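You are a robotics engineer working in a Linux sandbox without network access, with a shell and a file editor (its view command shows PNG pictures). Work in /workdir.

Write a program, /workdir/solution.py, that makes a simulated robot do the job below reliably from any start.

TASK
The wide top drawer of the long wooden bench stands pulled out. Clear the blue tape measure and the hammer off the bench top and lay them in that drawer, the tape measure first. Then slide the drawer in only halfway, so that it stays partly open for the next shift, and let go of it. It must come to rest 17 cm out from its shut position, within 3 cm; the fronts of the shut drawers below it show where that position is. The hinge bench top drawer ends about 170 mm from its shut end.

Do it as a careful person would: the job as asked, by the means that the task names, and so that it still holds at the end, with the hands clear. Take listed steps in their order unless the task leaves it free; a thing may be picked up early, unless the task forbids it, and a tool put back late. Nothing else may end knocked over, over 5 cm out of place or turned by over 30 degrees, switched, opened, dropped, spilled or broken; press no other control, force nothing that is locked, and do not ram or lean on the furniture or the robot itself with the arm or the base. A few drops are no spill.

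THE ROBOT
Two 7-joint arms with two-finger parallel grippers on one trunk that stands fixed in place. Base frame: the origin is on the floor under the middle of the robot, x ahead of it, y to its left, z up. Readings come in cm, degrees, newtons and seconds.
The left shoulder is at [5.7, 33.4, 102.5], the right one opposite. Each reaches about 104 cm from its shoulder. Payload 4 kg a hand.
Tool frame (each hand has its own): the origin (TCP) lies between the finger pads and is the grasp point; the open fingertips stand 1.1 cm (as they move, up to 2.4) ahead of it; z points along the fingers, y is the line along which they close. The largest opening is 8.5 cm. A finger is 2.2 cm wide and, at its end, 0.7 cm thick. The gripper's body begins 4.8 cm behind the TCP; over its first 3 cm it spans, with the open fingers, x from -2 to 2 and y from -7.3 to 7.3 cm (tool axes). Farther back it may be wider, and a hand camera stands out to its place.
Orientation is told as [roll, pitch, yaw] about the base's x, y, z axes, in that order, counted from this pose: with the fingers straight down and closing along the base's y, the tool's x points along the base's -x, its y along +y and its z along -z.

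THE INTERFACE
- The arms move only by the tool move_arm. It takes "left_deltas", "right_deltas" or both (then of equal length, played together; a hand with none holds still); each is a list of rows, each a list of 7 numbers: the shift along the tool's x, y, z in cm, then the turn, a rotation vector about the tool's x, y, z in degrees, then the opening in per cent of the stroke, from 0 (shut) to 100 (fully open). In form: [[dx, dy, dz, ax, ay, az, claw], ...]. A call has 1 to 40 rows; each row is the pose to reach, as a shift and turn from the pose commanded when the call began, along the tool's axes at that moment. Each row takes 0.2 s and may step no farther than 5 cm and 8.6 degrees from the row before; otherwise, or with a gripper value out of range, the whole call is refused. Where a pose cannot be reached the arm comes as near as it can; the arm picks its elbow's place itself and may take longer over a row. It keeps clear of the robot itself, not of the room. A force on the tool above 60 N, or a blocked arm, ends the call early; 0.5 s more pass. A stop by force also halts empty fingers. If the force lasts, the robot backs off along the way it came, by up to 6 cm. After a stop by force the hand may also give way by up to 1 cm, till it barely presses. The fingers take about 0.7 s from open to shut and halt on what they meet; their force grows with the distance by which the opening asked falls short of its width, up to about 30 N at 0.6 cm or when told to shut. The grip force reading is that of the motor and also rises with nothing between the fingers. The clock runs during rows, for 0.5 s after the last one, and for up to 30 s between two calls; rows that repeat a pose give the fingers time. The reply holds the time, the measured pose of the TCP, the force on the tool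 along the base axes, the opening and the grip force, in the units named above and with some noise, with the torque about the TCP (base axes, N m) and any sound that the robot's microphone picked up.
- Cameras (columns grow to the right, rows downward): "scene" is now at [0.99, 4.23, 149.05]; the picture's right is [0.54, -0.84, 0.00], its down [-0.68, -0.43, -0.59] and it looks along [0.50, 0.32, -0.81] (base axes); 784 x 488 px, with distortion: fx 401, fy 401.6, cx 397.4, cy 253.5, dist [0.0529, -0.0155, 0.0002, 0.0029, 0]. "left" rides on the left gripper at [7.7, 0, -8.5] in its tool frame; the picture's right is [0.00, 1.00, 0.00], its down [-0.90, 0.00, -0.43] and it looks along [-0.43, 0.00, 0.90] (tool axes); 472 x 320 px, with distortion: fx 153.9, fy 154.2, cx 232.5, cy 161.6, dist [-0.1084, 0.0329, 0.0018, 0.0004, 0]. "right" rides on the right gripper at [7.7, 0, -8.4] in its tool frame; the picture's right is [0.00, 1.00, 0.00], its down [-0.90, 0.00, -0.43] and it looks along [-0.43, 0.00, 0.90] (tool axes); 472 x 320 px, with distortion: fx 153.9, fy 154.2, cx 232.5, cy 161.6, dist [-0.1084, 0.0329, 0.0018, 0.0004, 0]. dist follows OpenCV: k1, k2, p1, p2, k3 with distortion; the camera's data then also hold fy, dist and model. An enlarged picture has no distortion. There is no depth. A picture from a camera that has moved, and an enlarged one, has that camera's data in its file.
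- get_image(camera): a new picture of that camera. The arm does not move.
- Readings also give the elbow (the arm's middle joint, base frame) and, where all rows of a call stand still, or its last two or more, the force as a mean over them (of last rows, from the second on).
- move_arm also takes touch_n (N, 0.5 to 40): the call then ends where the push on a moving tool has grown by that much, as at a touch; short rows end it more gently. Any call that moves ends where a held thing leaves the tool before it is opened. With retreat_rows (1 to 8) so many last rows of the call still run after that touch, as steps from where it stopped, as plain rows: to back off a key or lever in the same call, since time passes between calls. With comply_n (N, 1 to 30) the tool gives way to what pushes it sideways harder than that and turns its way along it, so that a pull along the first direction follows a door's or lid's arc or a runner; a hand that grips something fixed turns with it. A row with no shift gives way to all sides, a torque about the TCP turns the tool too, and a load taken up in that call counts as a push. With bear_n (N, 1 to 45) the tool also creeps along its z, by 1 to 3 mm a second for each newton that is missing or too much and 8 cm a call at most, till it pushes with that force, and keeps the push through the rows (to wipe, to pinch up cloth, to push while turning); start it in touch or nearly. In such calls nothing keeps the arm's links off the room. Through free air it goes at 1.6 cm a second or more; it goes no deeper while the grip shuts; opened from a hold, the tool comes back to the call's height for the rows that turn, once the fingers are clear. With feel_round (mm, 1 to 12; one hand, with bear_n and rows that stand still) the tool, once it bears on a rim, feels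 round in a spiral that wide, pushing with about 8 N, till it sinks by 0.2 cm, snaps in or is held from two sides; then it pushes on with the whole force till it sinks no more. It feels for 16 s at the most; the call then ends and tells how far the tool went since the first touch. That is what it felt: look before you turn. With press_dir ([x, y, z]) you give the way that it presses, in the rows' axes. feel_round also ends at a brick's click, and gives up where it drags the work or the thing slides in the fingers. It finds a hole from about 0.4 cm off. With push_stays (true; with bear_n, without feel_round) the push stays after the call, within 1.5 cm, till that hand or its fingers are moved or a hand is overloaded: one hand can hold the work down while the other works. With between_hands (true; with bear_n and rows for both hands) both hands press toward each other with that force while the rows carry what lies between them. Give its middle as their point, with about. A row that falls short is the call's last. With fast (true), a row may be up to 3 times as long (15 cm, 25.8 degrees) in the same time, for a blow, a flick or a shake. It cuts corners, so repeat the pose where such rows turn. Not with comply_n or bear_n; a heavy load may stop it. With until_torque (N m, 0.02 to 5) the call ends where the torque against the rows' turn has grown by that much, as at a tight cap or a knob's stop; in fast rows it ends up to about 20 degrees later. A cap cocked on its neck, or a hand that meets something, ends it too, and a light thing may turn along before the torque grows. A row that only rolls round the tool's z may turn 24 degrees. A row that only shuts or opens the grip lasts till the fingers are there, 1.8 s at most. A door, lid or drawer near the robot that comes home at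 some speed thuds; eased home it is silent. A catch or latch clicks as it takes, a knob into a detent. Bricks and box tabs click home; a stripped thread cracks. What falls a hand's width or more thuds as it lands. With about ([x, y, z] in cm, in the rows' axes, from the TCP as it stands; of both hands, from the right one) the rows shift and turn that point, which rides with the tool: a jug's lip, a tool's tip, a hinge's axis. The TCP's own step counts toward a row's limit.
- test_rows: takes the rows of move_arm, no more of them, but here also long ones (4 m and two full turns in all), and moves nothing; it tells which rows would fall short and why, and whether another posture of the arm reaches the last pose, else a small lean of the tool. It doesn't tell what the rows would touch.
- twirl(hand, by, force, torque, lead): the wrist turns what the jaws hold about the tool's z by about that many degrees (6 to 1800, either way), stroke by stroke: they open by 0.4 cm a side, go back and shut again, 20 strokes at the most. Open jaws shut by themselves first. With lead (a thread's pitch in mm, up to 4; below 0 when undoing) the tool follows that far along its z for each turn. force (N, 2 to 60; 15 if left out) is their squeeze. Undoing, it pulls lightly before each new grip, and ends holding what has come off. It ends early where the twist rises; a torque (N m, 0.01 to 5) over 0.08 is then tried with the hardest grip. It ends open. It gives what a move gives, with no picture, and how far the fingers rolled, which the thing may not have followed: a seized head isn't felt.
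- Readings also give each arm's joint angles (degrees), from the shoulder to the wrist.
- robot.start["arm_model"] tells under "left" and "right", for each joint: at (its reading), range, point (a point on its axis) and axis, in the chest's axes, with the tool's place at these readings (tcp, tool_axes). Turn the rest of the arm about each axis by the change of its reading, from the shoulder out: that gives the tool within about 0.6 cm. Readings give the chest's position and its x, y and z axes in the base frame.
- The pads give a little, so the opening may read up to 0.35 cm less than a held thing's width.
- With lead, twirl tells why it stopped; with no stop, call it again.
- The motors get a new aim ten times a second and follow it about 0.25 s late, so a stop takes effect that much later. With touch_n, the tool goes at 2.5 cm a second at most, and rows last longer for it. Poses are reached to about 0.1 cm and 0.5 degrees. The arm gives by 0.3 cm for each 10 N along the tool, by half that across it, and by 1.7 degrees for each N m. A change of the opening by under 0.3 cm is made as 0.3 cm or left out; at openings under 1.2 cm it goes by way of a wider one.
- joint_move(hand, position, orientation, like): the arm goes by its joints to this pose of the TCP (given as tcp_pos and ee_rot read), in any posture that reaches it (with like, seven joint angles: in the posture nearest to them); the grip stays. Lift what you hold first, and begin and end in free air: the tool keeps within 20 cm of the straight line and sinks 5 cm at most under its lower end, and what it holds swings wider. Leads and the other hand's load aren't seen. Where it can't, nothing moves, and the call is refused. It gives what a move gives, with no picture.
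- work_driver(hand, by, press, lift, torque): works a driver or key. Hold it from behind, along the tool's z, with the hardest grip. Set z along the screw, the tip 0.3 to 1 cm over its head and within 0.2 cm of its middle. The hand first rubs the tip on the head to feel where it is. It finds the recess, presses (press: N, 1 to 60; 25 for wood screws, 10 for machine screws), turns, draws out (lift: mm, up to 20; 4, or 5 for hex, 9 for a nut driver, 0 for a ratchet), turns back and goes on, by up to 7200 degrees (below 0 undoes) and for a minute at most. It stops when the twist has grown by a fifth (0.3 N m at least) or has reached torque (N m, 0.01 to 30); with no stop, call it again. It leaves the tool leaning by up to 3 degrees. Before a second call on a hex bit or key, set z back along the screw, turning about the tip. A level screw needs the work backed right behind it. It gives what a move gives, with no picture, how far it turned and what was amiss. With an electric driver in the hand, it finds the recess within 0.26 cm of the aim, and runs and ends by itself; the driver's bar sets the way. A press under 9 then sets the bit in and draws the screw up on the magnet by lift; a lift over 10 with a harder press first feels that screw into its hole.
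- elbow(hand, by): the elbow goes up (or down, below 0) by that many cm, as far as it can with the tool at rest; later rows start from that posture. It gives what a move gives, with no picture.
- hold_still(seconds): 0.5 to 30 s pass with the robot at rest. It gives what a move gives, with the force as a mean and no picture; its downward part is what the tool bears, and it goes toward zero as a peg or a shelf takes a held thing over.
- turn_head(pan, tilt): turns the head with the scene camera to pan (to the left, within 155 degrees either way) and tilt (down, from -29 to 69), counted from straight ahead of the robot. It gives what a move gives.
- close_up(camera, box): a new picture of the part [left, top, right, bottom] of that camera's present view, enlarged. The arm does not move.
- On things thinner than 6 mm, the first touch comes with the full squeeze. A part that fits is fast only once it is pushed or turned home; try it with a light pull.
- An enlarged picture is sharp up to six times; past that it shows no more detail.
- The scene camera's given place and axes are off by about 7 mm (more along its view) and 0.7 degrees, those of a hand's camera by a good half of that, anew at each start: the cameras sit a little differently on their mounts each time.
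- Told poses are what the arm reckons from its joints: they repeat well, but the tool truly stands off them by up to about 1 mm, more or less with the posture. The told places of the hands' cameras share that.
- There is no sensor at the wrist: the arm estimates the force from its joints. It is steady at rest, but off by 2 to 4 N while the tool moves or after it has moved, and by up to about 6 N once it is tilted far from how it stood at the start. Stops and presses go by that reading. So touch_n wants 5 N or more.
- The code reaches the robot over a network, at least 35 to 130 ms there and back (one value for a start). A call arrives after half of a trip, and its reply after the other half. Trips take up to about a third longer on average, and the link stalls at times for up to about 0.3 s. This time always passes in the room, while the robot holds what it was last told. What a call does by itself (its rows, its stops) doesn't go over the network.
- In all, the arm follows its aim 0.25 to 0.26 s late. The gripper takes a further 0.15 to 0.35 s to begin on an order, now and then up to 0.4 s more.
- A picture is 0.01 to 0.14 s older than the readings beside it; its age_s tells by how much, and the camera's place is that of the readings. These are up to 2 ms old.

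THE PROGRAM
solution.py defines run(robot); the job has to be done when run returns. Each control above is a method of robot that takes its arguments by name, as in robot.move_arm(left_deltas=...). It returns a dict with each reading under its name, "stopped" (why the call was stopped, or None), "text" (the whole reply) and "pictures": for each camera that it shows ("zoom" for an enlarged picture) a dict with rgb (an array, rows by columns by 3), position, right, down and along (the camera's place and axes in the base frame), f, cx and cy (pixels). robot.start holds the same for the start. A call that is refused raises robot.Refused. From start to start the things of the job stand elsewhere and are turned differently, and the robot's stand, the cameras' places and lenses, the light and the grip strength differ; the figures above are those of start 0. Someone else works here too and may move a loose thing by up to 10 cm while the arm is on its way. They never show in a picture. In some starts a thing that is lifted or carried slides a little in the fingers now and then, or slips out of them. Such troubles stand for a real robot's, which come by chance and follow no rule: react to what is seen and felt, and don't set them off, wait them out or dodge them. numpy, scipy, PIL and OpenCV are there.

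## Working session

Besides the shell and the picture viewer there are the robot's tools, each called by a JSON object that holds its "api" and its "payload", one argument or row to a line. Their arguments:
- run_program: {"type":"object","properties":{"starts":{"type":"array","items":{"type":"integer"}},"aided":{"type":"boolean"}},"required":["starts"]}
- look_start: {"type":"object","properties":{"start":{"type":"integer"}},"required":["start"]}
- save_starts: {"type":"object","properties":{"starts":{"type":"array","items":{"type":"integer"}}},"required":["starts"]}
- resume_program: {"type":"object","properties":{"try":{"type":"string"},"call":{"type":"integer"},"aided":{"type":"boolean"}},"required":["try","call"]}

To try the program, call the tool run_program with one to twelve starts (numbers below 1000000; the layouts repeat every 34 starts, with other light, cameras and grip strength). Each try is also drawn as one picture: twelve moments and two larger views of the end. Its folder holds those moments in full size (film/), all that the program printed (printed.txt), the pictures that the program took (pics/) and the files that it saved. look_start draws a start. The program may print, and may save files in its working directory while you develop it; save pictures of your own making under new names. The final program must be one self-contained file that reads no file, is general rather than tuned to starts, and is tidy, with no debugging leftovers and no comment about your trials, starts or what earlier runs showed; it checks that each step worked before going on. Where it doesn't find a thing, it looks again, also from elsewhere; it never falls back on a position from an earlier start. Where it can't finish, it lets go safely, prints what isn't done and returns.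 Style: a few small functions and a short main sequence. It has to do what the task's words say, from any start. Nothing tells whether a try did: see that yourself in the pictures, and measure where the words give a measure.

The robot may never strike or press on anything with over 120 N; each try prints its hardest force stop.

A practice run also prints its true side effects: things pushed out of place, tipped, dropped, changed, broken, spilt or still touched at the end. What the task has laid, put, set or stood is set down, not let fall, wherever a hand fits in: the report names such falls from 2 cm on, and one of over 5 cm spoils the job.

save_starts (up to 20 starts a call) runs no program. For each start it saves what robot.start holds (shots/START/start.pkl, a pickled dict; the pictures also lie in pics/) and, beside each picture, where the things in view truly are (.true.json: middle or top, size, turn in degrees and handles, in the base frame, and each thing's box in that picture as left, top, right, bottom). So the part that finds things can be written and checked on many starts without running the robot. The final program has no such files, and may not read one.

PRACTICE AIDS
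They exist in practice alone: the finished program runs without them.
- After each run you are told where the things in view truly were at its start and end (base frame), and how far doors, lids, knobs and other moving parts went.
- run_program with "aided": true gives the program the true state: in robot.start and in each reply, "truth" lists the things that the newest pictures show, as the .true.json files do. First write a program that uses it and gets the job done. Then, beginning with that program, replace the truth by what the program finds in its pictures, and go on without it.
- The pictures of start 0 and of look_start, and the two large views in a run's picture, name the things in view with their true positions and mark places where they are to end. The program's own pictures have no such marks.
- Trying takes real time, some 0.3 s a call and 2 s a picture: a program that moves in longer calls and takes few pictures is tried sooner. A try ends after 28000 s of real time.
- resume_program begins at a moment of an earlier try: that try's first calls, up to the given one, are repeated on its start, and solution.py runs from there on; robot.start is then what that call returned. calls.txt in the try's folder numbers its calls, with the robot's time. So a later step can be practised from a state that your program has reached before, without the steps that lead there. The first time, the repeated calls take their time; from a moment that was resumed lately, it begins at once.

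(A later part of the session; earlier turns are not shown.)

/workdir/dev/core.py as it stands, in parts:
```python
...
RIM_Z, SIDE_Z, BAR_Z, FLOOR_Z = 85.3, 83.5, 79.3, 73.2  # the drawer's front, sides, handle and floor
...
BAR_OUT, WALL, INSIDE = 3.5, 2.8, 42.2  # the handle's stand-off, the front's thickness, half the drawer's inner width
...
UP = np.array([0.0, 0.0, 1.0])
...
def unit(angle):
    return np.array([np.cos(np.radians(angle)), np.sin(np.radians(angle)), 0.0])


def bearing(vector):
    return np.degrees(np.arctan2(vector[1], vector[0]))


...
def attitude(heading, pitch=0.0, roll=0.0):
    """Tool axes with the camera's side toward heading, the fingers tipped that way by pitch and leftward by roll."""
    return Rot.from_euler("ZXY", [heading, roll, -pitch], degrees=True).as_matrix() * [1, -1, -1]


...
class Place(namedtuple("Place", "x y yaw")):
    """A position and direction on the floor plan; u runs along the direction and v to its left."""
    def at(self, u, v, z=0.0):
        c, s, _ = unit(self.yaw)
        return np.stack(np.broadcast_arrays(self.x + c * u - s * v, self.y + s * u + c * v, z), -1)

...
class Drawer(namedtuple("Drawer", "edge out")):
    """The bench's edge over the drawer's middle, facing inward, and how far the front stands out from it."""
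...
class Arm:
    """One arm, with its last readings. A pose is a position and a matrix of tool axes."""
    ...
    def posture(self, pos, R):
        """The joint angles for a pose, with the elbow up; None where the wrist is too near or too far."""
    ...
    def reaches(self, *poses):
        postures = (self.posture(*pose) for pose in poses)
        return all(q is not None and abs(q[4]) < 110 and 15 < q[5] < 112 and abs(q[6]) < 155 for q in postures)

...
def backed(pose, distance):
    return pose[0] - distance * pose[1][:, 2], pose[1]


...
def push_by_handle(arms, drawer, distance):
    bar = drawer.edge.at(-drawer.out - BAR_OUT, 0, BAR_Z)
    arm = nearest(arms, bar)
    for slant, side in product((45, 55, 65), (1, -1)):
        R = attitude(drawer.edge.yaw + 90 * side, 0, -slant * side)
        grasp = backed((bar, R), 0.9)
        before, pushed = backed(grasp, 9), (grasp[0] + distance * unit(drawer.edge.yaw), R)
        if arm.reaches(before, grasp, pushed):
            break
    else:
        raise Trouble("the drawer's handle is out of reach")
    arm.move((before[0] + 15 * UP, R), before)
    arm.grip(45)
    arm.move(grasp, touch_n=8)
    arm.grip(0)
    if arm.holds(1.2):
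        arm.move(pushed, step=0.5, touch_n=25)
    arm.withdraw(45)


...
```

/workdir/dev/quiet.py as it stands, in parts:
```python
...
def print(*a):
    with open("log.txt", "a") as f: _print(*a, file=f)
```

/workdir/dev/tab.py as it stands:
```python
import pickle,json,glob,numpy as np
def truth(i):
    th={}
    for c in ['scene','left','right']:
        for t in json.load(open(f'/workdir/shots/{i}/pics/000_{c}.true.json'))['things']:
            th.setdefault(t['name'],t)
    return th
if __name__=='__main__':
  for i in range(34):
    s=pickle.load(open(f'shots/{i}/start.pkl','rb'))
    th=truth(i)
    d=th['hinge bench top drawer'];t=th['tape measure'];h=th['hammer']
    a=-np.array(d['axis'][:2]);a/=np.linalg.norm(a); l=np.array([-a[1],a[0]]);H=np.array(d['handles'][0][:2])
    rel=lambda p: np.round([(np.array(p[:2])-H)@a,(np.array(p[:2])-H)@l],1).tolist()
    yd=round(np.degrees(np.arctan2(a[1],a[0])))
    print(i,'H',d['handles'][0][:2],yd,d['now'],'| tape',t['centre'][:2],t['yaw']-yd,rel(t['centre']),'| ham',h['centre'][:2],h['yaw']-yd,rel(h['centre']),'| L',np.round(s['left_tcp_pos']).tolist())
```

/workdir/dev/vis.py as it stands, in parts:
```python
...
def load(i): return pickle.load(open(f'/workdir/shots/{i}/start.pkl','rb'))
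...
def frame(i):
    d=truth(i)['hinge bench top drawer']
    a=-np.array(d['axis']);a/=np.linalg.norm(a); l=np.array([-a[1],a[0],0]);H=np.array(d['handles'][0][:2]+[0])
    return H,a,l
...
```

```bash
cd /workdir/dev; cat > t_handle.py <<'E'
import core, numpy as np, pickle
from core import *
from vis import frame
class Rb: start=pickle.load(open('/workdir/shots/0/start.pkl','rb'))
arms=[Arm(Rb,'left'),Arm(Rb,'right')]
for i in range(34):
    H,a,l=frame(i)
    dr=Drawer(Place(*(H+35*a)[:2],bearing(a)),31.5)
    bar=dr.edge.at(-dr.out-BAR_OUT,0,BAR_Z)
    if i in (0,9) : print(i,bar)
    res=[]
    for arm in arms:
      for slant,side in product((25,35,45,55,65),(1,-1)):
        R=attitude(dr.edge.yaw+90*side,0,-slant*side)
        g=backed((bar,R),0.9);b=backed(g,9);p=(g[0]+16*unit(dr.edge.yaw),R)
        if arm.reaches(b,g,p,(b[0]+15*UP,R)): res.append(f"{arm.side[0]}{slant*side}")
        if i==9: print(arm.side,slant,side,[None if arm.posture(*x) is None else np.round(arm.posture(*x)).astype(int).tolist() for x in ((b[0]+15*UP,R),b,g,p)])
    print(i,np.round(bar[:2]),res)
E
python t_handle.py; grep -v "^ *[0-9.]*    [lr] " ../runs/010_start9/log.txt | tail -20
```

```text
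0 [29.8 67.  79.3]
0 [30. 67.] ['l25', 'l35', 'l45', 'l-45', 'l55', 'l-55', 'l65', 'l-65']
1 [20. 67.] ['l25', 'l35', 'l-35', 'l45', 'l-45', 'l55', 'l-55', 'l65', 'l-65']
2 [25. 62.] ['l25', 'l35', 'l-35', 'l45', 'l-45', 'l65', 'l-65']
3 [15. 72.] ['l25', 'l35', 'l-35', 'l45', 'l-45', 'l55', 'l-55', 'l65', 'l-65']
4 [25. 62.] ['l25', 'l35', 'l-35', 'l45', 'l-45', 'l65', 'l-65']
5 [25. 62.] ['l25', 'l35', 'l-35', 'l45', 'l-45', 'l65', 'l-65']
6 [25. 62.] ['l25', 'l35', 'l-35', 'l45', 'l-45', 'l65', 'l-65']
7 [25. 62.] ['l25', 'l35', 'l-35', 'l45', 'l-45', 'l65', 'l-65']
8 [25. 62.] ['l25', 'l35', 'l-35', 'l45', 'l-45', 'l65', 'l-65']
9 [54.3 26.3 79.3]
left 25 1 [[-8, 11, 0, 103, -25, 54, -24], [-8, 24, 0, 117, -43, 30, -1], [-4, 37, 0, 117, -64, 21, 18], [10, 46, 0, 92, -35, 25, -25]]
left 25 -1 [[-8, 11, 0, 103, -25, 54, 156], [-8, 24, 0, 117, -43, 30, 179], [-4, 37, 0, 117, -64, 21, -162], [10, 46, 0, 92, -35, 25, 155]]
left 35 1 [[-17, 9, 0, 112, -42, 49, -3], [-17, 26, 0, 126, -73, 32, 37], [-9, 39, 0, 123, -98, 28, 58], [7, 46, 0, 101, -79, 21, 21]]
left 35 -1 [[-17, 9, 0, 112, -42, 49, 177], [-17, 26, 0, 126, -73, 32, -143], [-9, 39, 0, 123, -98, 28, -122], [7, 46, 0, 101, -79, 21, -159]]
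left 45 1 [[-25, 10, 0, 121, -61, 50, 22], [-25, 32, 0, 132, -92, 42, 66], [-15, 44, 0, 128, -112, 41, 79], [3, 48, 0, 108, -113, 31, 58]]
left 45 -1 [[-25, 10, 0, 121, -61, 50, -158], [-25, 32, 0, 132, -92, 42, -114], [-15, 44, 0, 128, -112, 41, -101], [3, 48, 0, 108, -113, 31, -122]]
left 55 1 [[-34, 16, 0, 128, -75, 56, 46], [-34, 41, 0, 135, -99, 54, 85], [-21, 51, 0, 130, -115, 55, 91], [0, 53, 0, 113, -126, 45, 75]]
left 55 -1 [[-34, 16, 0, 128, -75, 56, -134], [-34, 41, 0, 135, -99, 54, -95], [-21, 51, 0, 130, -115, 55, -89], [0, 53, 0, 113, -126, 45, -105]]
left 65 1 [[-40, 25, 0, 133, -84, 65, 66], [-40, 53, 0, 135, -98, 66, 99], [-25, 60, 0, 130, -113, 68, 100], [-3, 59, 0, 115, -130, 61, 85]]
left 65 -1 [[-40, 25, 0, 133, -84, 65, -114], [-40, 53, 0, 135, -98, 66, -81], [-25, 60, 0, 130, -113, 68, -80], [-3, 59, 0, 115, -130, 61, -95]]
right 25 1 [None, None, None, None]
right 25 -1 [None, None, None, None]
right 35 1 [None, None, None, None]
right 35 -1 [None, None, None, None]
right 45 1 [None, None, None, None]
right 45 -1 [None, None, None, None]
right 55 1 [None, None, None, None]
right 55 -1 [None, None, None, None]
right 65 1 [None, None, None, None]
right 65 -1 [None, None, None, None]
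9 [54. 26.] ['l25', 'l35']
10 [25. 67.] ['l25', 'l35', 'l45', 'l-45', 'l55', 'l-55', 'l65', 'l-65']
11 [20. 67.] ['l25', 'l35', 'l-35', 'l45', 'l-45', 'l55', 'l-55', 'l65', 'l-65']
12 [20. 67.] ['l25', 'l35', 'l-35', 'l45', 'l-45', 'l55', 'l-55', 'l65', 'l-65']
13 [15. 72.] ['l25', 'l35', 'l-35', 'l45', 'l-45', 'l55', 'l-55', 'l65', 'l-65']
14 [25. 62.] ['l25', 'l35', 'l-35', 'l45', 'l-45', 'l65', 'l-65']
15 [30. 67.] ['l25', 'l35', 'l45', 'l-45', 'l55', 'l-55', 'l65', 'l-65']
16 [20. 67.] ['l25', 'l35', 'l-35', 'l45', 'l-45', 'l55', 'l-55', 'l65', 'l-65']
17 [20. 67.] ['l25', 'l35', 'l-35', 'l45', 'l-45', 'l55', 'l-55', 'l65', 'l-65']
18 [25. 62.] ['l25', 'l35', 'l-35', 'l45', 'l-45', 'l65', 'l-65']
19 [25. 62.] ['l25', 'l35', 'l-35', 'l45', 'l-45', 'l65', 'l-65']
20 [15. 72.] ['l25', 'l35', 'l-35', 'l45', 'l-45', 'l55', 'l-55', 'l65', 'l-65']
21 [20. 67.] ['l25', 'l35', 'l-35', 'l45', 'l-45', 'l55', 'l-55', 'l65', 'l-65']
22 [25. 62.] ['l25', 'l35', 'l-35', 'l45', 'l-45', 'l65', 'l-65']
23 [20. 67.] ['l25', 'l35', 'l-35', 'l45', 'l-45', 'l55', 'l-55', 'l65', 'l-65']
24 [25. 62.] ['l25', 'l35', 'l-35', 'l45', 'l-45', 'l65', 'l-65']
25 [20. 67.] ['l25', 'l35', 'l-35', 'l45', 'l-45', 'l55', 'l-55', 'l65', 'l-65']
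26 [30. 67.] ['l25', 'l35', 'l45', 'l-45', 'l55', 'l-55', 'l65', 'l-65']
27 [20. 67.] ['l25', 'l35', 'l-35', 'l45', 'l-45', 'l55', 'l-55', 'l65', 'l-65']
28 [20. 67.] ['l25', 'l35', 'l-35', 'l45', 'l-45', 'l55', 'l-55', 'l65', 'l-65']
29 [25. 62.] ['l25', 'l35', 'l-35', 'l45', 'l-45', 'l65', 'l-65']
30 [25. 62.] ['l25', 'l35', 'l-35', 'l45', 'l-45', 'l65', 'l-65']
31 [25. 62.] ['l25', 'l35', 'l-35', 'l45', 'l-45', 'l65', 'l-65']
32 [25. 62.] ['l25', 'l35', 'l-35', 'l45', 'l-45', 'l65', 'l-65']
33 [25. 62.] ['l25', 'l35', 'l-35', 'l45', 'l-45', 'l65', 'l-65']
  78.5 MATCH seek tape measure coarse 90.0 0.65 [33.0, -10.3, 148.0] err [12.41, -4.14] -47 z 74.9
  78.5 MATCH seek tape measure fine 90.0 0.68 [32.9, -10.3, 148.0] err [12.52, -4.17] -47 z 74.9
  78.5 MATCH seek tape measure coarse 73.2 0.87 [46.3, -10.7, 192.0] err [-0.35, -0.36] -3 z 74.9
  78.5 MATCH seek tape measure fine 73.2 0.89 [46.2, -10.8, 193.5] err [-0.2, -0.28] -2 z 74.9
  78.5 STOWED tape measure
  87.0 MATCH seek hammer coarse 90.0 0.37 [64.9, -38.7, 316.0] err [-0.69, -0.41] 0 z 91.5
  87.0 MATCH seek hammer fine 90.0 0.41 [65.0, -38.6, 316.0] err [-0.69, -0.24] 0 z 91.5
  87.0 PLAN right (180, 5, -5) [-14.0, -16.0] -90
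  95.9 MATCH pick10 hammer coarse 90.0 0.28 [64.6, -39.6, 316.0] err [-0.21, -1.24] 0 z 91.5
  95.9 MATCH pick10 hammer fine 90.0 0.26 [65.2, -39.9, 317.5] err [0.38, -0.99] 2 z 91.5
  97.1 MATCH pick4.5 hammer coarse 90.0 0.28 [64.9, -39.9, 316.0] err [0.13, -1.24] 0 z 91.5
  97.1 MATCH pick4.5 hammer fine 90.0 0.31 [65.1, -40.0, 317.5] err [0.39, -1.16] 2 z 91.5
 104.4 PICK hammer True
 132.7 MATCH seek hammer coarse 90.0 0.10 [70.1, 22.2, 48.0] err [-24.41, -6.8] -177 z 74.8
 132.7 MATCH seek hammer coarse 73.2 0.43 [58.2, 0.2, 224.0] err [-0.4, 0.37] -1 z 74.8
 132.7 MATCH seek hammer fine 73.2 0.41 [58.1, 0.1, 224.0] err [-0.23, 0.37] -1 z 74.8
 132.7 STOWED hammer
 137.1 FRONT 1 1.62 err [0.1, -0.2] 0.0 now 33.0
 137.1 EDGE 0.61 opening 32.8
 137.1 END 6.348265782
```

```bash
cd /workdir/dev; python -c "
import pickle
s=pickle.load(open('/workdir/shots/0/start.pkl','rb'))
m=s['arm_model']['left']
print(m.keys() if hasattr(m,'keys') else type(m))
for k,v in m.items(): print(k,v)
"; tail -12 ../runs/006_start9/log.txt; tail -16 ../runs/010_start0/log.txt
```

```text
dict_keys(['at', 'range', 'point', 'axis', 'slides', 'tcp', 'tool_axes'])
at [-34.47, -2.03, -3.49, 88.88, -0.13, 93.18, -149.0]
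range [[-175.0, 175.0], [-126.0, 126.0], [-175.0, 175.0], [2.0, 145.0], [-175.0, 175.0], [-117.0, 117.0], [-175.0, 175.0]]
point [[6.0, 33.0, -12.84], [5.7, 33.44, 0.0], [4.72, 33.55, 21.02], [4.44, 32.58, 42.05], [22.61, 42.75, 43.19], [31.69, 48.17, 43.77], [31.69, 48.15, 27.02]]
axis [[0.0, 0.0, -1.0], [-0.566, 0.8244, 0.0], [-0.0291, -0.02, 0.9994], [-0.5148, 0.8573, 0.0022], [0.8561, 0.5139, 0.0548], [-0.5147, 0.8574, -0.0001], [-0.0005, -0.0004, -1.0]]
slides [False, False, False, False, False, False, False]
tcp [31.68, 48.15, 12.82]
tool_axes [[-1.0, 0.0004, 0.0005], [0.0004, 1.0, -0.0004], [-0.0005, -0.0004, -1.0]]
  37.6 right [49.  -8.  75.4] err 0.1 a [15. 10.  0.] F [-0.5, 0.4, 2.4] T [-0.05, 0.0, 0.1] w 8.51 g 0.0 q [ 11.  48. -31. 106.  55.  32. -64.]  
  38.7 right [49.  -8.  84.4] err 0.1 a [15. 10. -0.] F [-1.1, -0.1, 1.7] T [0.09, -0.19, 0.13] w 8.51 g 0.0 q [  6.  40. -40. 103.  44.  43. -54.]  
{'name': 'tape measure', 'centre': [49.1, -8.0, 74.9], 'size': [7.6, 3.4, 7.1], 'yaw': -165.0, 'tilt': 90, 'foot_top_z': [73.2, 76.6]}
  40.4 right [ 49.1  -8.  104.2] err 0.1 a [15. 10.  0.] F [0.0, 1.0, 1.1] T [-0.03, 0.0, -0.05] w 8.51 g 0.1 q [ -1.  28. -53.  83.  29.  72. -39.]  
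{'name': 'tape measure', 'centre': [49.1, -8.0, 74.9], 'size': [7.6, 3.4, 7.1], 'yaw': -165.0, 'tilt': 90, 'foot_top_z': [73.2, 76.6]}
  43.0 right [ 61.4  -9.  115. ] err 0.1 a [-45.  30.  -0.] F [-1.6, 0.3, 1.5] T [-0.05, -0.09, 0.11] w 8.51 g 0.0 q [ 29.  40. -27.  40.  48. 102. -85.]  
  45.6 right [ 65.6 -39.  101.7] err 0.2 a [-44.  -0.   0.] F [-0.9, 1.7, 2.1] T [-0.1, -0.13, 0.01] w 8.51 g 0.1 q [-20.  47. -37.  48.  26.  91. -51.]  
  47.2 right [ 65.4 -39.2  96.3] err 0.1 a [-44.   0.  -0.] F [0.6, -0.7, 0.2] T [0.24, 0.09, 0.09] w 5.52 g 0.0 q [-21.  48. -36.  57.  26.  82. -53.]  
  49.2 right [ 65.4 -39.1  92.8] err 0.0 a [-44.   0.  -0.] F [-1.3, -1.0, 0.9] T [0.13, 0.0, 0.04] w 5.52 g 0.1 q [-21.  49. -35.  61.  26.  77. -54.]  
  51.3 right [ 65.4 -39.1  92.8] err 0.0 a [-44.   0.  -0.] F [-1.1, -0.5, 1.3] T [0.12, -0.03, 0.06] w 2.44 g 31.1 q [-21.  49. -35.  61.  26.  77. -54.]  
  52.8 right [ 65.5 -39.1 101.8] err 0.1 a [-44.  -0.   0.] F [-1.3, 0.0, -3.6] T [0.09, -0.05, 0.07] w 2.44 g 30.7 q [-19.  47. -36.  48.  25.  92. -51.]  
{'name': 'hammer', 'centre': [58.8, -32.4, 100.6], 'size': [31.0, 10.6, 3.1], 'yaw': -45.0, 'tilt': 0, 'foot_top_z': [99.0, 102.2], 'handles': [[53.8, -27.5, 100.3]]}
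  83.9 STOWED hammer
  87.7    l n5 [50.5, 66.3, 110.0] a[-1,15,0] F[-1.3, -0.9, -0.6] T[0.11, -0.46, -0.15] w 8.51 q[-47, 26, -8, 65, -6, 78, 42] 
  87.7 FRONT 1 1.45 err [-0.0, -0.2] -1.0 now 32.99
  87.7 EDGE 0.59 opening 33.5
  92.5    l n19 [22.8, 66.7, 86.2] a[89,0,-45] F[-1.7, 1.2, 1.0] T[-0.11, -0.14, -0.17] w 8.51 q[-93, 34, 8, 126, -65, 56, 66] 
  94.8    l n4 [22.8, 66.7, 86.2] a[89,0,-45] F[-1.4, 1.4, 0.9] T[-0.07, -0.07, -0.26] w 3.85 q[-92, 34, 8, 126, -65, 56, 66] 
  99.0    l n3 [29.1, 66.8, 80.0] a[89,0,-45] F[-1.8, -0.2, 0.6] T[-0.09, -0.28, -0.1] w 3.85 q[-86, 44, 2, 127, -82, 47, 78] 
 101.2    l n4 [29.3, 66.7, 80.1] a[91,-1,-45] F[0.1, 1.5, 3.1] T[-0.66, -0.47, 0.05] w 0.99 q[-86, 44, 2, 127, -82, 48, 76] 
 108.5    l n33 [45.4, 66.7, 80.1] a[90,-0,-45] F[-5.0, 4.0, 7.3] T[-0.57, -0.43, 0.32] w 1.03 q[-68, 45, -7, 119, -100, 35, 69] 
 110.9    l n4 [45.4, 66.7, 80.0] a[90,-0,-45] F[-1.6, 1.7, 0.2] T[-0.25, -0.32, -0.34] w 3.85 q[-68, 45, -7, 120, -101, 35, 70] 
 112.9    l n7 [39.9, 66.2, 99.7] a[88,1,-44] F[-1.6, -0.2, -1.1] T[-0.1, -0.52, -0.22] w 3.85 q[-69, 17, 2, 115, -60, 50, 24] 
 115.3    l n4 [39.9, 66.2, 99.6] a[88,1,-44] F[-1.4, 0.4, 0.1] T[-0.06, -0.4, -0.19] w 8.51 q[-69, 17, 1, 115, -60, 50, 24] 
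 119.0    l n15 [50.6, 66.2, 110.1] a[-1,15,0] F[-0.8, 0.0, -1.1] T[0.02, -0.4, -0.19] w 8.51 q[-46, 26, -6, 65, -8, 78, 43] 
 119.0 FRONT 1 2.09 err [0.4, -0.7] -1.0 now 16.9
 119.0 EDGE 0.63 opening 17.0
 119.0 END 5.923425408
```

```bash
cd /workdir/dev; sed -i 's/abs(q\[4\]) < 110/abs(q[4]) < 120/; s/product((45, 55, 65), (1, -1))/product((45, 55, 65, 35), (1, -1))/' core.py; cat core.py wrap.py > ../solution.py
```

```text
(no output)
```

{"api": "run_program", "payload": {
  "starts": [9,1,2,3,4,5,6,7,8,10,11,12],
  "aided": true
}}

```text
start 9: the program ran to its end; ended at 146 s after 55 calls; force stops 0; side effects: none; picture: runs/011_start9/film.png
truly, at the start (base frame, cm): tape measure middle [71.7, -12.9, 91.7], turned -165.0 degrees; hinge bench top drawer inside top [77.4, 3.2, 73.2], turned -135.0 degrees; hammer middle [58.6, -32.5, 91.5], turned -44.0 degrees; hinge bench top drawer middle [73.0, 7.6, 75.7], slid to 33.0 (shut 0.0, open 42.9); steel cup hinge middle [49.4, -42.3, 90.8], turned 108.0 degrees; steel butt hinge middle [42.4, -56.6, 90.4], turned 2.0 degrees
truly, at the end (base frame, cm): tape measure middle [57.3, -21.9, 74.9], turned -165.0 degrees; hammer middle [75.6, -3.8, 74.8], turned -135.0 degrees; hinge bench top drawer middle [84.1, -3.5, 75.7], slid to 17.39 (shut 0.0, open 42.9); steel cup hinge middle [31.3, -60.8, 90.8], turned 1.0 degrees; steel butt hinge middle [42.4, -56.6, 90.4], turned 2.0 degrees; steel butt hinge middle [88.4, -3.5, 90.4], turned 132.0 degrees; steel cup hinge middle [49.4, -42.3, 90.8], turned 108.0 degrees; steel cup hinge middle [97.0, -4.8, 90.8], turned 46.0 degrees; steel cup hinge middle [48.0, -72.0, 90.8], turned 141.0 degrees
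truly, parts that move: hinge bench top drawer slides from 0 (shut) to 429 (open) mm: 330 at the start, 173.9 to 330 on the way, 173.9 at the end; hinge bench third drawer slides from 0 (shut) to 429 (open) mm: 0 at the start, 0 to 0 on the way, 0 at the end

start 1: the program ran to its end; ended at 136 s after 59 calls; force stops 0; side effects: none; picture: runs/011_start1/film.png
truly, at the start (base frame, cm): tape measure middle [59.8, 51.6, 91.7], turned -120.0 degrees; hinge bench top drawer inside top [52.5, 67.0, 73.2], turned -90.0 degrees; hammer middle [74.5, 41.5, 91.6], turned 90.0 degrees; hinge bench top drawer middle [46.3, 67.0, 75.7], slid to 33.0 (shut 0.0, open 42.9); steel cup hinge middle [64.9, 15.0, 90.8], turned 153.0 degrees; steel butt hinge middle [65.0, 70.0, 90.4], turned 177.0 degrees; steel cup hinge middle [65.1, -10.9, 90.8], turned 46.0 degrees; steel butt hinge middle [70.0, 0.0, 90.4], turned 47.0 degrees
truly, at the end (base frame, cm): tape measure middle [55.9, 37.3, 74.9], turned -120.0 degrees; hammer middle [55.7, 63.7, 74.8], turned 89.0 degrees; hinge bench top drawer middle [61.7, 67.0, 75.7], slid to 17.59 (shut 0.0, open 42.9); steel butt hinge middle [65.0, 70.0, 90.4], turned 177.0 degrees; steel cup hinge middle [72.0, 75.1, 90.8], turned 91.0 degrees
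truly, parts that move: hinge bench top drawer slides from 0 (shut) to 429 (open) mm: 330 at the start, 175.9 to 330 on the way, 175.9 at the end; hinge bench third drawer slides from 0 (shut) to 429 (open) mm: 0 at the start, 0 to 0 on the way, 0 at the end

start 2: the program ran to its end; ended at 128 s after 51 calls; force stops 0; side effects: none; picture: runs/011_start2/film.png
truly, at the start (base frame, cm): tape measure middle [64.8, 46.6, 91.7], turned -120.0 degrees; hinge bench top drawer inside top [57.5, 62.0, 73.2], turned -90.0 degrees; hammer middle [79.7, 37.7, 91.6], turned -88.0 degrees; hinge bench top drawer middle [51.3, 62.0, 75.7], slid to 33.0 (shut 0.0, open 42.9); steel butt hinge middle [70.0, 65.0, 90.4], turned 177.0 degrees; steel cup hinge middle [69.9, 10.0, 90.8], turned 153.0 degrees; steel cup hinge middle [70.1, -15.9, 90.8], turned 46.0 degrees; steel butt hinge middle [75.0, -5.0, 90.4], turned 47.0 degrees
truly, at the end (base frame, cm): tape measure middle [57.9, 33.8, 74.9], turned -119.0 degrees; hammer middle [63.5, 67.4, 74.8], turned -89.0 degrees; hinge bench top drawer middle [67.0, 62.0, 75.7], slid to 17.33 (shut 0.0, open 42.9); steel butt hinge middle [70.0, 65.0, 90.4], turned 177.0 degrees; steel cup hinge middle [77.0, 70.1, 90.8], turned 91.0 degrees
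truly, parts that move: hinge bench top drawer slides from 0 (shut) to 429 (open) mm: 330 at the start, 173.3 to 332.7 on the way, 173.3 at the end; hinge bench third drawer slides from 0 (shut) to 429 (open) mm: 0 at the start, 0 to 0 on the way, 0 at the end

start 3: the program ran to its end; ended at 132 s after 70 calls; force stops 0; side effects: none; picture: runs/011_start3/film.png
truly, at the start (base frame, cm): tape measure middle [54.8, 56.6, 91.7], turned -120.0 degrees; hinge bench top drawer inside top [47.5, 72.0, 73.2], turned -90.0 degrees; hammer middle [67.6, 54.9, 91.6], turned -88.0 degrees; hinge bench top drawer middle [41.3, 72.0, 75.7], slid to 33.0 (shut 0.0, open 42.9); steel cup hinge middle [60.1, -5.9, 90.8], turned 46.0 degrees; steel cup hinge middle [59.9, 20.0, 90.8], turned 153.0 degrees; steel butt hinge middle [65.0, 5.0, 90.4], turned 47.0 degrees; steel cup hinge middle [79.8, -2.0, 90.8], turned -174.0 degrees
truly, at the end (base frame, cm): tape measure middle [54.8, 56.6, 91.7], turned -120.0 degrees; hinge bench top drawer inside top [47.5, 72.0, 73.2], turned -90.0 degrees; hammer middle [67.6, 54.9, 91.6], turned -88.0 degrees; hinge bench top drawer middle [41.3, 72.0, 75.7], slid to 33.0 (shut 0.0, open 42.9); steel butt hinge middle [60.0, 75.0, 90.4], turned 177.0 degrees; steel cup hinge middle [67.0, 80.1, 90.8], turned 91.0 degrees; steel cup hinge middle [59.9, 20.0, 90.8], turned 153.0 degrees
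truly, parts that move: hinge bench top drawer slides from 0 (shut) to 429 (open) mm: 330 at the start, 330 to 330 on the way, 330 at the end
Stopped: the tape measure could not be carried over. Not done: lay the tape measure in the drawer; lay the hammer in the drawer; slide the drawer in halfway.

start 4: the program ran to its end; ended at 129 s after 51 calls; force stops 0; side effects: none; picture: runs/011_start4/film.png
truly, at the start (base frame, cm): tape measure middle [64.8, 46.6, 91.7], turned -120.0 degrees; hinge bench top drawer inside top [57.5, 62.0, 73.2], turned -90.0 degrees; hammer middle [69.8, 31.4, 91.5], turned -11.0 degrees; hinge bench top drawer middle [51.3, 62.0, 75.7], slid to 33.0 (shut 0.0, open 42.9); steel cup hinge middle [69.9, 10.0, 90.8], turned 153.0 degrees; steel cup hinge middle [70.1, -15.9, 90.8], turned 46.0 degrees; steel butt hinge middle [75.0, -5.0, 90.4], turned 47.0 degrees; steel butt hinge middle [70.0, 65.0, 90.4], turned 177.0 degrees
truly, at the end (base frame, cm): tape measure middle [57.9, 33.6, 74.9], turned -118.0 degrees; hammer middle [61.1, 59.2, 74.8], turned -91.0 degrees; hinge bench top drawer middle [67.0, 62.0, 75.7], slid to 17.32 (shut 0.0, open 42.9); steel butt hinge middle [70.0, 65.0, 90.4], turned 177.0 degrees; steel cup hinge middle [77.0, 70.1, 90.8], turned 91.0 degrees
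truly, parts that move: hinge bench top drawer slides from 0 (shut) to 429 (open) mm: 330 at the start, 173.2 to 330.1 on the way, 173.2 at the end; hinge bench third drawer slides from 0 (shut) to 429 (open) mm: 0 at the start, 0 to 0 on the way, 0 at the end

start 5: the program ran to its end; ended at 134 s after 58 calls; force stops 0; side effects: none; picture: runs/011_start5/film.png
truly, at the start (base frame, cm): tape measure middle [64.8, 46.6, 91.7], turned -120.0 degrees; hinge bench top drawer inside top [57.5, 62.0, 73.2], turned -90.0 degrees; hammer middle [70.0, 29.5, 91.5], turned -11.0 degrees; hinge bench top drawer middle [51.3, 62.0, 75.7], slid to 33.0 (shut 0.0, open 42.9); steel cup hinge middle [69.9, 10.0, 90.8], turned 153.0 degrees; steel cup hinge middle [70.1, -15.9, 90.8], turned 46.0 degrees; steel butt hinge middle [75.0, -5.0, 90.4], turned 47.0 degrees; steel butt hinge middle [70.0, 65.0, 90.4], turned 177.0 degrees
truly, at the end (base frame, cm): tape measure middle [59.2, 34.0, 74.9], turned -120.0 degrees; hammer middle [62.3, 59.8, 74.8], turned -88.0 degrees; hinge bench top drawer middle [67.4, 62.0, 75.7], slid to 16.89 (shut 0.0, open 42.9); steel butt hinge middle [70.0, 65.0, 90.4], turned 177.0 degrees; steel cup hinge middle [77.0, 70.1, 90.8], turned 91.0 degrees
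truly, parts that move: hinge bench top drawer slides from 0 (shut) to 429 (open) mm: 330 at the start, 168.9 to 330 on the way, 168.9 at the end; hinge bench third drawer slides from 0 (shut) to 429 (open) mm: 0 at the start, 0 to 0 on the way, 0 at the end

start 6: the program ran to its end; ended at 211 s after 99 calls; force stops 0; side effects: none; picture: runs/011_start6/film.png
truly, at the start (base frame, cm): tape measure middle [64.8, 46.6, 91.7], turned -120.0 degrees; hinge bench top drawer inside top [57.5, 62.0, 73.2], turned -90.0 degrees; hammer middle [69.8, 25.1, 91.5], turned -12.0 degrees; hinge bench top drawer middle [51.3, 62.0, 75.7], slid to 33.0 (shut 0.0, open 42.9); steel cup hinge middle [69.9, 10.0, 90.8], turned 153.0 degrees
truly, at the end (base frame, cm): tape measure middle [58.3, 33.9, 74.9], turned -119.0 degrees; hammer middle [60.9, 58.5, 74.8], turned -89.0 degrees; hinge bench top drawer middle [67.2, 62.0, 75.7], slid to 17.13 (shut 0.0, open 42.9); steel butt hinge middle [70.0, 65.0, 90.4], turned 177.0 degrees; steel cup hinge middle [77.0, 70.1, 90.8], turned 91.0 degrees
truly, parts that move: hinge bench top drawer slides from 0 (shut) to 429 (open) mm: 330 at the start, 171.3 to 331.4 on the way, 171.3 at the end; hinge bench third drawer slides from 0 (shut) to 429 (open) mm: 0 at the start, 0 to 0 on the way, 0 at the end

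start 7: the program ran to its end; ended at 150 s after 67 calls; force stops 0; side effects: none; picture: runs/011_start7/film.png
truly, at the start (base frame, cm): tape measure middle [64.8, 46.6, 91.7], turned -120.0 degrees; hinge bench top drawer inside top [57.5, 62.0, 73.2], turned -90.0 degrees; hammer middle [69.7, 32.2, 91.5], turned 3.0 degrees; hinge bench top drawer middle [51.3, 62.0, 75.7], slid to 33.0 (shut 0.0, open 42.9); steel cup hinge middle [69.9, 10.1, 90.8], turned 153.0 degrees; steel cup hinge middle [70.1, -15.9, 90.8], turned 46.0 degrees
truly, at the end (base frame, cm): tape measure middle [58.9, 33.5, 74.9], turned -120.0 degrees; hammer middle [61.7, 59.3, 74.8], turned -89.0 degrees; hinge bench top drawer middle [67.5, 62.0, 75.7], slid to 16.84 (shut 0.0, open 42.9); steel butt hinge middle [70.0, 65.0, 90.4], turned 177.0 degrees; steel cup hinge middle [77.0, 70.2, 90.8], turned 91.0 degrees
truly, parts that move: hinge bench top drawer slides from 0 (shut) to 429 (open) mm: 330 at the start, 168.4 to 330 on the way, 168.4 at the end; hinge bench third drawer slides from 0 (shut) to 429 (open) mm: 0 at the start, 0 to 0 on the way, 0 at the end

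start 8: the program ran to its end; ended at 122 s after 50 calls; force stops 0; side effects: none; picture: runs/011_start8/film.png
truly, at the start (base frame, cm): tape measure middle [64.8, 46.6, 91.7], turned -120.0 degrees; hinge bench top drawer inside top [57.5, 62.0, 73.2], turned -90.0 degrees; hammer middle [77.6, 43.2, 91.6], turned -87.0 degrees; hinge bench top drawer middle [51.3, 62.0, 75.7], slid to 33.0 (shut 0.0, open 42.9); steel butt hinge middle [70.0, 65.0, 90.4], turned 177.0 degrees; steel cup hinge middle [69.9, 10.0, 90.8], turned 153.0 degrees; steel cup hinge middle [77.0, 70.1, 90.8], turned 91.0 degrees; steel cup hinge middle [70.1, -15.9, 90.8], turned 46.0 degrees; steel butt hinge middle [75.0, -5.0, 90.4], turned 47.0 degrees
truly, at the end (base frame, cm): tape measure middle [58.0, 32.8, 74.9], turned -119.0 degrees; hammer middle [63.7, 66.3, 74.8], turned -90.0 degrees; hinge bench top drawer middle [66.6, 62.0, 75.7], slid to 17.71 (shut 0.0, open 42.9); steel butt hinge middle [70.0, 65.0, 90.4], turned 177.0 degrees; steel cup hinge middle [77.0, 70.1, 90.8], turned 91.0 degrees
truly, parts that move: hinge bench top drawer slides from 0 (shut) to 429 (open) mm: 330 at the start, 177.1 to 330 on the way, 177.1 at the end; hinge bench third drawer slides from 0 (shut) to 429 (open) mm: 0 at the start, 0 to 0 on the way, 0 at the end

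start 10: the program ran to its end; ended at 170 s after 74 calls; force stops 0; side effects: none; picture: runs/011_start10/film.png
truly, at the start (base frame, cm): tape measure middle [64.8, 51.6, 91.7], turned -120.0 degrees; hinge bench top drawer inside top [57.5, 67.0, 73.2], turned -90.0 degrees; hammer middle [78.8, 40.4, 91.6], turned -91.0 degrees; hinge bench top drawer middle [51.3, 67.0, 75.7], slid to 33.0 (shut 0.0, open 42.9); steel cup hinge middle [69.9, 15.1, 90.8], turned 153.0 degrees; steel cup hinge middle [70.1, -10.9, 90.8], turned 46.0 degrees; steel butt hinge middle [75.0, 0.0, 90.4], turned 47.0 degrees
truly, at the end (base frame, cm): tape measure middle [59.5, 39.1, 74.9], turned -120.0 degrees; hammer middle [65.5, 65.3, 74.8], turned -90.0 degrees; hinge bench top drawer middle [67.7, 67.0, 75.7], slid to 16.59 (shut 0.0, open 42.9); steel butt hinge middle [70.0, 70.0, 90.4], turned 177.0 degrees; steel cup hinge middle [77.0, 75.2, 90.8], turned 91.0 degrees
truly, parts that move: hinge bench top drawer slides from 0 (shut) to 429 (open) mm: 330 at the start, 165.9 to 330 on the way, 165.9 at the end; hinge bench third drawer slides from 0 (shut) to 429 (open) mm: 0 at the start, 0 to 0 on the way, 0 at the end

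start 11: the program ran to its end; ended at 175 s after 77 calls; force stops 0; side effects: none; picture: runs/011_start11/film.png
truly, at the start (base frame, cm): tape measure middle [59.8, 51.6, 91.7], turned -120.0 degrees; hinge bench top drawer inside top [52.5, 67.0, 73.2], turned -90.0 degrees; hammer middle [74.2, 39.6, 91.6], turned 93.0 degrees; hinge bench top drawer middle [46.3, 67.0, 75.7], slid to 33.0 (shut 0.0, open 42.9); steel cup hinge middle [64.9, 15.0, 90.8], turned 153.0 degrees; steel cup hinge middle [65.1, -10.9, 90.8], turned 46.0 degrees; steel butt hinge middle [70.0, 0.0, 90.4], turned 47.0 degrees
truly, at the end (base frame, cm): tape measure middle [56.4, 39.8, 74.9], turned -134.0 degrees; hammer middle [56.1, 66.1, 74.8], turned 89.0 degrees; hinge bench top drawer middle [62.1, 67.0, 75.7], slid to 17.19 (shut 0.0, open 42.9); steel butt hinge middle [65.0, 70.0, 90.4], turned 177.0 degrees; steel cup hinge middle [72.0, 75.1, 90.8], turned 91.0 degrees
truly, parts that move: hinge bench top drawer slides from 0 (shut) to 429 (open) mm: 330 at the start, 171.9 to 330 on the way, 171.9 at the end; hinge bench third drawer slides from 0 (shut) to 429 (open) mm: 0 at the start, 0 to 0 on the way, 0 at the end

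start 12: the program ran to its end; ended at 131 s after 51 calls; force stops 0; side effects: none; picture: runs/011_start12/film.png
truly, at the start (base frame, cm): tape measure middle [59.8, 51.6, 91.7], turned -120.0 degrees; hinge bench top drawer inside top [52.5, 67.0, 73.2], turned -90.0 degrees; hammer middle [72.4, 41.3, 91.6], turned 89.0 degrees; hinge bench top drawer middle [46.3, 67.0, 75.7], slid to 33.0 (shut 0.0, open 42.9); steel cup hinge middle [64.9, 15.1, 90.8], turned 153.0 degrees; steel cup hinge middle [65.1, -10.9, 90.8], turned 46.0 degrees; steel butt hinge middle [70.0, 0.0, 90.4], turned 47.0 degrees
truly, at the end (base frame, cm): tape measure middle [57.1, 39.0, 74.9], turned -118.0 degrees; hammer middle [56.8, 65.0, 74.8], turned -90.0 degrees; hinge bench top drawer middle [62.4, 67.0, 75.7], slid to 16.86 (shut 0.0, open 42.9); steel butt hinge middle [65.0, 70.0, 90.4], turned 177.0 degrees; steel cup hinge middle [72.0, 75.2, 90.8], turned 91.0 degrees
truly, parts that move: hinge bench top drawer slides from 0 (shut) to 429 (open) mm: 330 at the start, 168.6 to 330 on the way, 168.6 at the end; hinge bench third drawer slides from 0 (shut) to 429 (open) mm: 0 at the start, 0 to 0 on the way, 0 at the end
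```

```bash
cd /workdir/runs; grep -v "^ *[0-9.]*    [lr] " 011_start3/log.txt | head -30; echo; grep -v "^ *[0-9.]*    [lr] " 011_start6/log.txt | grep -v " fine "
```

```text
  16.5 FRONT 3 2.33 err [7.3, 0.0] 0.0 now 33.0
  19.4 FRONT 1 1.07 err [-1.2, -0.3] 0.0 now 33.0
  19.4 EDGE 0.59 opening 34.0
  21.0 FRONT 6 3.33 err [1.9, 0.9] -2.0 now 33.0
  24.3 FRONT 1 1.41 err [-1.1, -0.6] -0.5 now 33.0
  24.3 EDGE 0.66 opening 34.0
  27.2 MATCH seek tape measure coarse 90.0 0.77 [54.4, 56.9, 240.0] err [-0.08, -0.49] 0 z 91.7
  27.2 MATCH seek tape measure fine 90.0 0.82 [54.5, 56.9, 238.5] err [-0.14, -0.38] -2 z 91.7
  27.2 PLAN left (0, 0, 0) [-15.0, -20.0] -120
  33.3 MATCH pick10 tape measure coarse 90.0 0.69 [54.5, 57.6, 204.0] err [-0.75, -0.73] -36 z 91.7
  33.3 MATCH pick10 tape measure fine 90.0 0.69 [54.7, 57.7, 199.5] err [-0.91, -0.69] -40 z 91.7
  33.3 PICK tape measure False
  38.7 MATCH seek tape measure coarse 90.0 0.77 [54.4, 56.9, 240.0] err [-0.08, -0.49] 0 z 91.7
  38.7 MATCH seek tape measure fine 90.0 0.82 [54.5, 56.9, 238.5] err [-0.14, -0.38] -2 z 91.7
  38.7 PLAN left (0, 0, 0) [-15.0, -20.0] -120
  44.1 MATCH pick10 tape measure coarse 90.0 0.69 [54.9, 57.6, 204.0] err [-0.92, -0.43] -36 z 91.7
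  44.1 MATCH pick10 tape measure fine 90.0 0.69 [54.7, 57.7, 199.5] err [-0.91, -0.7] -40 z 91.7
  44.1 PICK tape measure False
  49.6 MATCH seek tape measure coarse 90.0 0.78 [54.4, 56.9, 240.0] err [-0.08, -0.49] 0 z 91.7
  49.6 MATCH seek tape measure fine 90.0 0.81 [54.5, 56.9, 238.5] err [-0.14, -0.38] -2 z 91.7
  49.6 PLAN left (0, 0, 0) [-15.0, -20.0] -120
  55.0 MATCH pick10 tape measure coarse 90.0 0.68 [54.5, 57.6, 220.0] err [-0.75, -0.73] -20 z 91.7
  55.0 MATCH pick10 tape measure fine 90.0 0.68 [54.7, 57.7, 217.0] err [-0.91, -0.69] -23 z 91.7
  55.0 PICK tape measure False
  60.4 MATCH seek tape measure coarse 90.0 0.78 [54.4, 56.9, 240.0] err [-0.08, -0.49] 0 z 91.7
  60.4 MATCH seek tape measure fine 90.0 0.82 [54.5, 56.8, 238.5] err [-0.04, -0.32] -2 z 91.7
  60.4 PLAN left (0, 0, 0) [-15.0, -20.0] -120
  65.7 MATCH pick10 tape measure coarse 90.0 0.70 [54.5, 57.5, 220.0] err [-0.65, -0.67] -20 z 91.7
  65.7 MATCH pick10 tape measure fine 90.0 0.69 [54.7, 57.6, 220.0] err [-0.81, -0.63] -20 z 91.7
  65.7 PICK tape measure False

  16.1 FRONT 3 4.64 err [-0.0, -0.8] 0.0 now 33.0
  19.6 FRONT 1 1.97 err [-0.3, 0.2] 0.0 now 33.0
  19.6 EDGE 0.64 opening 33.3
  22.5 MATCH seek tape measure coarse 90.0 0.84 [64.7, 46.8, 240.0] err [-0.17, -0.21] 0 z 91.7
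  22.5 PLAN left (0, 0, 0) [-17.0, -28.0] -120
  29.0 MATCH pick10 tape measure coarse 90.0 0.90 [64.7, 46.7, 240.0] err [-0.06, -0.15] 0 z 91.7
  30.2 MATCH pick4.5 tape measure coarse 90.0 0.21 [67.6, 43.9, 160.0] err [-3.9, -0.5] -80 z 91.7
  30.2 PICK tape measure False
  36.1 MATCH seek tape measure coarse 90.0 0.89 [65.8, 40.6, 240.0] err [-0.04, -0.43] 0 z 91.7
  36.1 PLAN left (0, 0, 0) [-17.0, -28.0] -120
  41.6 MATCH pick10 tape measure coarse 90.0 0.93 [66.2, 40.4, 240.0] err [-0.17, 0.04] 0 z 91.7
  42.8 MATCH pick4.5 tape measure coarse 90.0 0.97 [66.0, 40.4, 240.0] err [-0.05, -0.17] 0 z 91.7
  47.8 PICK tape measure True
  65.5 MATCH seek tape measure coarse 90.0 0.38 [32.2, 44.2, 88.0] err [-4.0, -13.93] -153 z 74.9
  65.5 MATCH seek tape measure coarse 73.2 0.79 [42.3, 34.0, 240.0] err [-0.04, -0.14] -1 z 74.9
  65.5 STOWED tape measure
  68.4 MATCH seek hammer coarse 90.0 0.29 [78.7, 23.1, 348.0] err [-0.37, -0.45] 0 z 91.5
  68.4 PLAN left (0, 15, 0) [-14.0, -12.0] -90
  73.8 MATCH pick10 hammer coarse 90.0 0.31 [78.1, 21.7, 352.0] err [-0.65, -1.94] 4 z 91.5
  75.0 MATCH pick4.5 hammer coarse 90.0 0.14 [78.7, 22.8, 344.0] err [-0.32, -0.68] -4 z 91.5
  80.3 PICK hammer False
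  86.7 MATCH seek hammer coarse 90.0 0.28 [78.7, 23.1, 348.0] err [-0.39, -0.36] 0 z 91.5
  86.7 PLAN left (0, 15, 0) [-14.0, -12.0] -90
  92.6 MATCH pick10 hammer coarse 90.0 0.23 [78.2, 21.5, 352.0] err [-0.53, -1.93] 4 z 91.5
  98.2 PICK hammer False
 104.5 MATCH seek hammer coarse 90.0 0.27 [78.7, 23.1, 348.0] err [-0.39, -0.36] 0 z 91.5
 104.5 PLAN left (0, 15, 0) [-14.0, -12.0] -90
 110.6 MATCH pick10 hammer coarse 90.0 0.30 [78.2, 21.4, 352.0] err [-0.51, -2.04] 4 z 91.5
 116.0 PICK hammer False
 121.6 MATCH seek hammer coarse 90.0 0.25 [78.4, 23.4, 348.0] err [-0.72, -0.12] -1 z 91.5
 121.6 PLAN left (0, 15, 0) [-14.0, -12.0] -90
 126.0 MATCH pick10 hammer coarse 90.0 0.26 [78.1, 21.7, 352.0] err [-0.61, -1.88] 3 z 91.5
 131.9 PICK hammer False
 138.0 MATCH seek hammer coarse 90.0 0.26 [78.7, 23.1, 348.0] err [-0.25, -0.18] -1 z 91.5
 138.0 PLAN left (0, 15, 0) [-14.0, -12.0] -90
 144.3 MATCH pick10 hammer coarse 90.0 0.17 [77.6, 21.2, 352.0] err [-0.93, -2.21] 3 z 91.5
 152.1 PICK hammer True
 173.8 MATCH seek hammer coarse 90.0 0.14 [39.2, 35.8, 272.0] err [13.14, -6.55] 1 z 74.8
 173.8 MATCH seek hammer coarse 73.2 0.39 [45.8, 49.1, 268.0] err [-0.04, 0.33] -3 z 74.8
 173.8 STOWED hammer
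 179.1 FRONT 1 1.75 err [-0.3, 0.2] 0.0 now 32.99
 179.1 EDGE 0.61 opening 33.3
 210.8 FRONT 1 2.10 err [-0.2, 0.2] 0.0 now 17.13
 210.8 EDGE 0.56 opening 17.3
 210.8 END 15.706685864
```

```bash
cd /workdir/dev; cat > v_rec.py <<'E'
import sys,pickle,numpy as np,cv2
from PIL import Image
def mont(ims,cols,w=520):
    ims=[cv2.resize(i,(w,int(w*0.68)),interpolation=cv2.INTER_AREA) for i in ims]
    while len(ims)%cols: ims.append(np.zeros_like(ims[0]))
    return np.vstack([np.hstack(ims[i:i+cols]) for i in range(0,len(ims),cols)])
if __name__=='__main__':
    ims=[]
    for a in sys.argv[1:]:
        run,ks=a.split(':')
        R=pickle.load(open(f'/workdir/runs/{run}/rec2.pkl','rb'))
        for k in ks.split(','):
            r=R[int(k)]; im=np.ascontiguousarray(r['pic']['rgb']).copy()
            im=cv2.resize(im,(520,353),interpolation=cv2.INTER_AREA)
            cv2.putText(im,f"{run} {k} {r['tag']} {r['t']}",(3,14),0,0.45,(0,255,0),1); ims.append(im)
    Image.fromarray(mont(ims,min(3,len(ims)))).save('a.png')
E
python -c "
import pickle
for s in (3,6):
  print([(k,r['tag'],r['t']) for k,r in enumerate(pickle.load(open(f'/workdir/runs/011_start{s}/rec2.pkl','rb')))][:16])"; python v_rec.py 011_start3:0,4,5 011_start6:8,9,10
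```

```text
[(0, 'measure_drawer', 19.4), (1, 'find_drawer', 21.0), (2, 'find_drawer', 21.0), (3, 'measure_drawer', 24.3), (4, 'seek', 27.2), (5, 'pick10', 33.3), (6, 'seek', 38.7), (7, 'pick10', 44.1), (8, 'seek', 49.6), (9, 'pick10', 55.0), (10, 'seek', 60.4), (11, 'pick10', 65.7), (12, 'seek', 71.1), (13, 'pick10', 76.5), (14, 'seek', 82.0), (15, 'pick10', 87.5)]
[(0, 'measure_drawer', 19.6), (1, 'seek', 22.5), (2, 'pick10', 29.0), (3, 'pick4.5', 30.2), (4, 'seek', 36.1), (5, 'pick10', 41.6), (6, 'pick4.5', 42.8), (7, 'seek', 65.5), (8, 'seek', 68.4), (9, 'pick10', 73.8), (10, 'pick4.5', 75.0), (11, 'seek', 86.7), (12, 'pick10', 92.6), (13, 'seek', 104.5), (14, 'pick10', 110.6), (15, 'seek', 121.6)]
```

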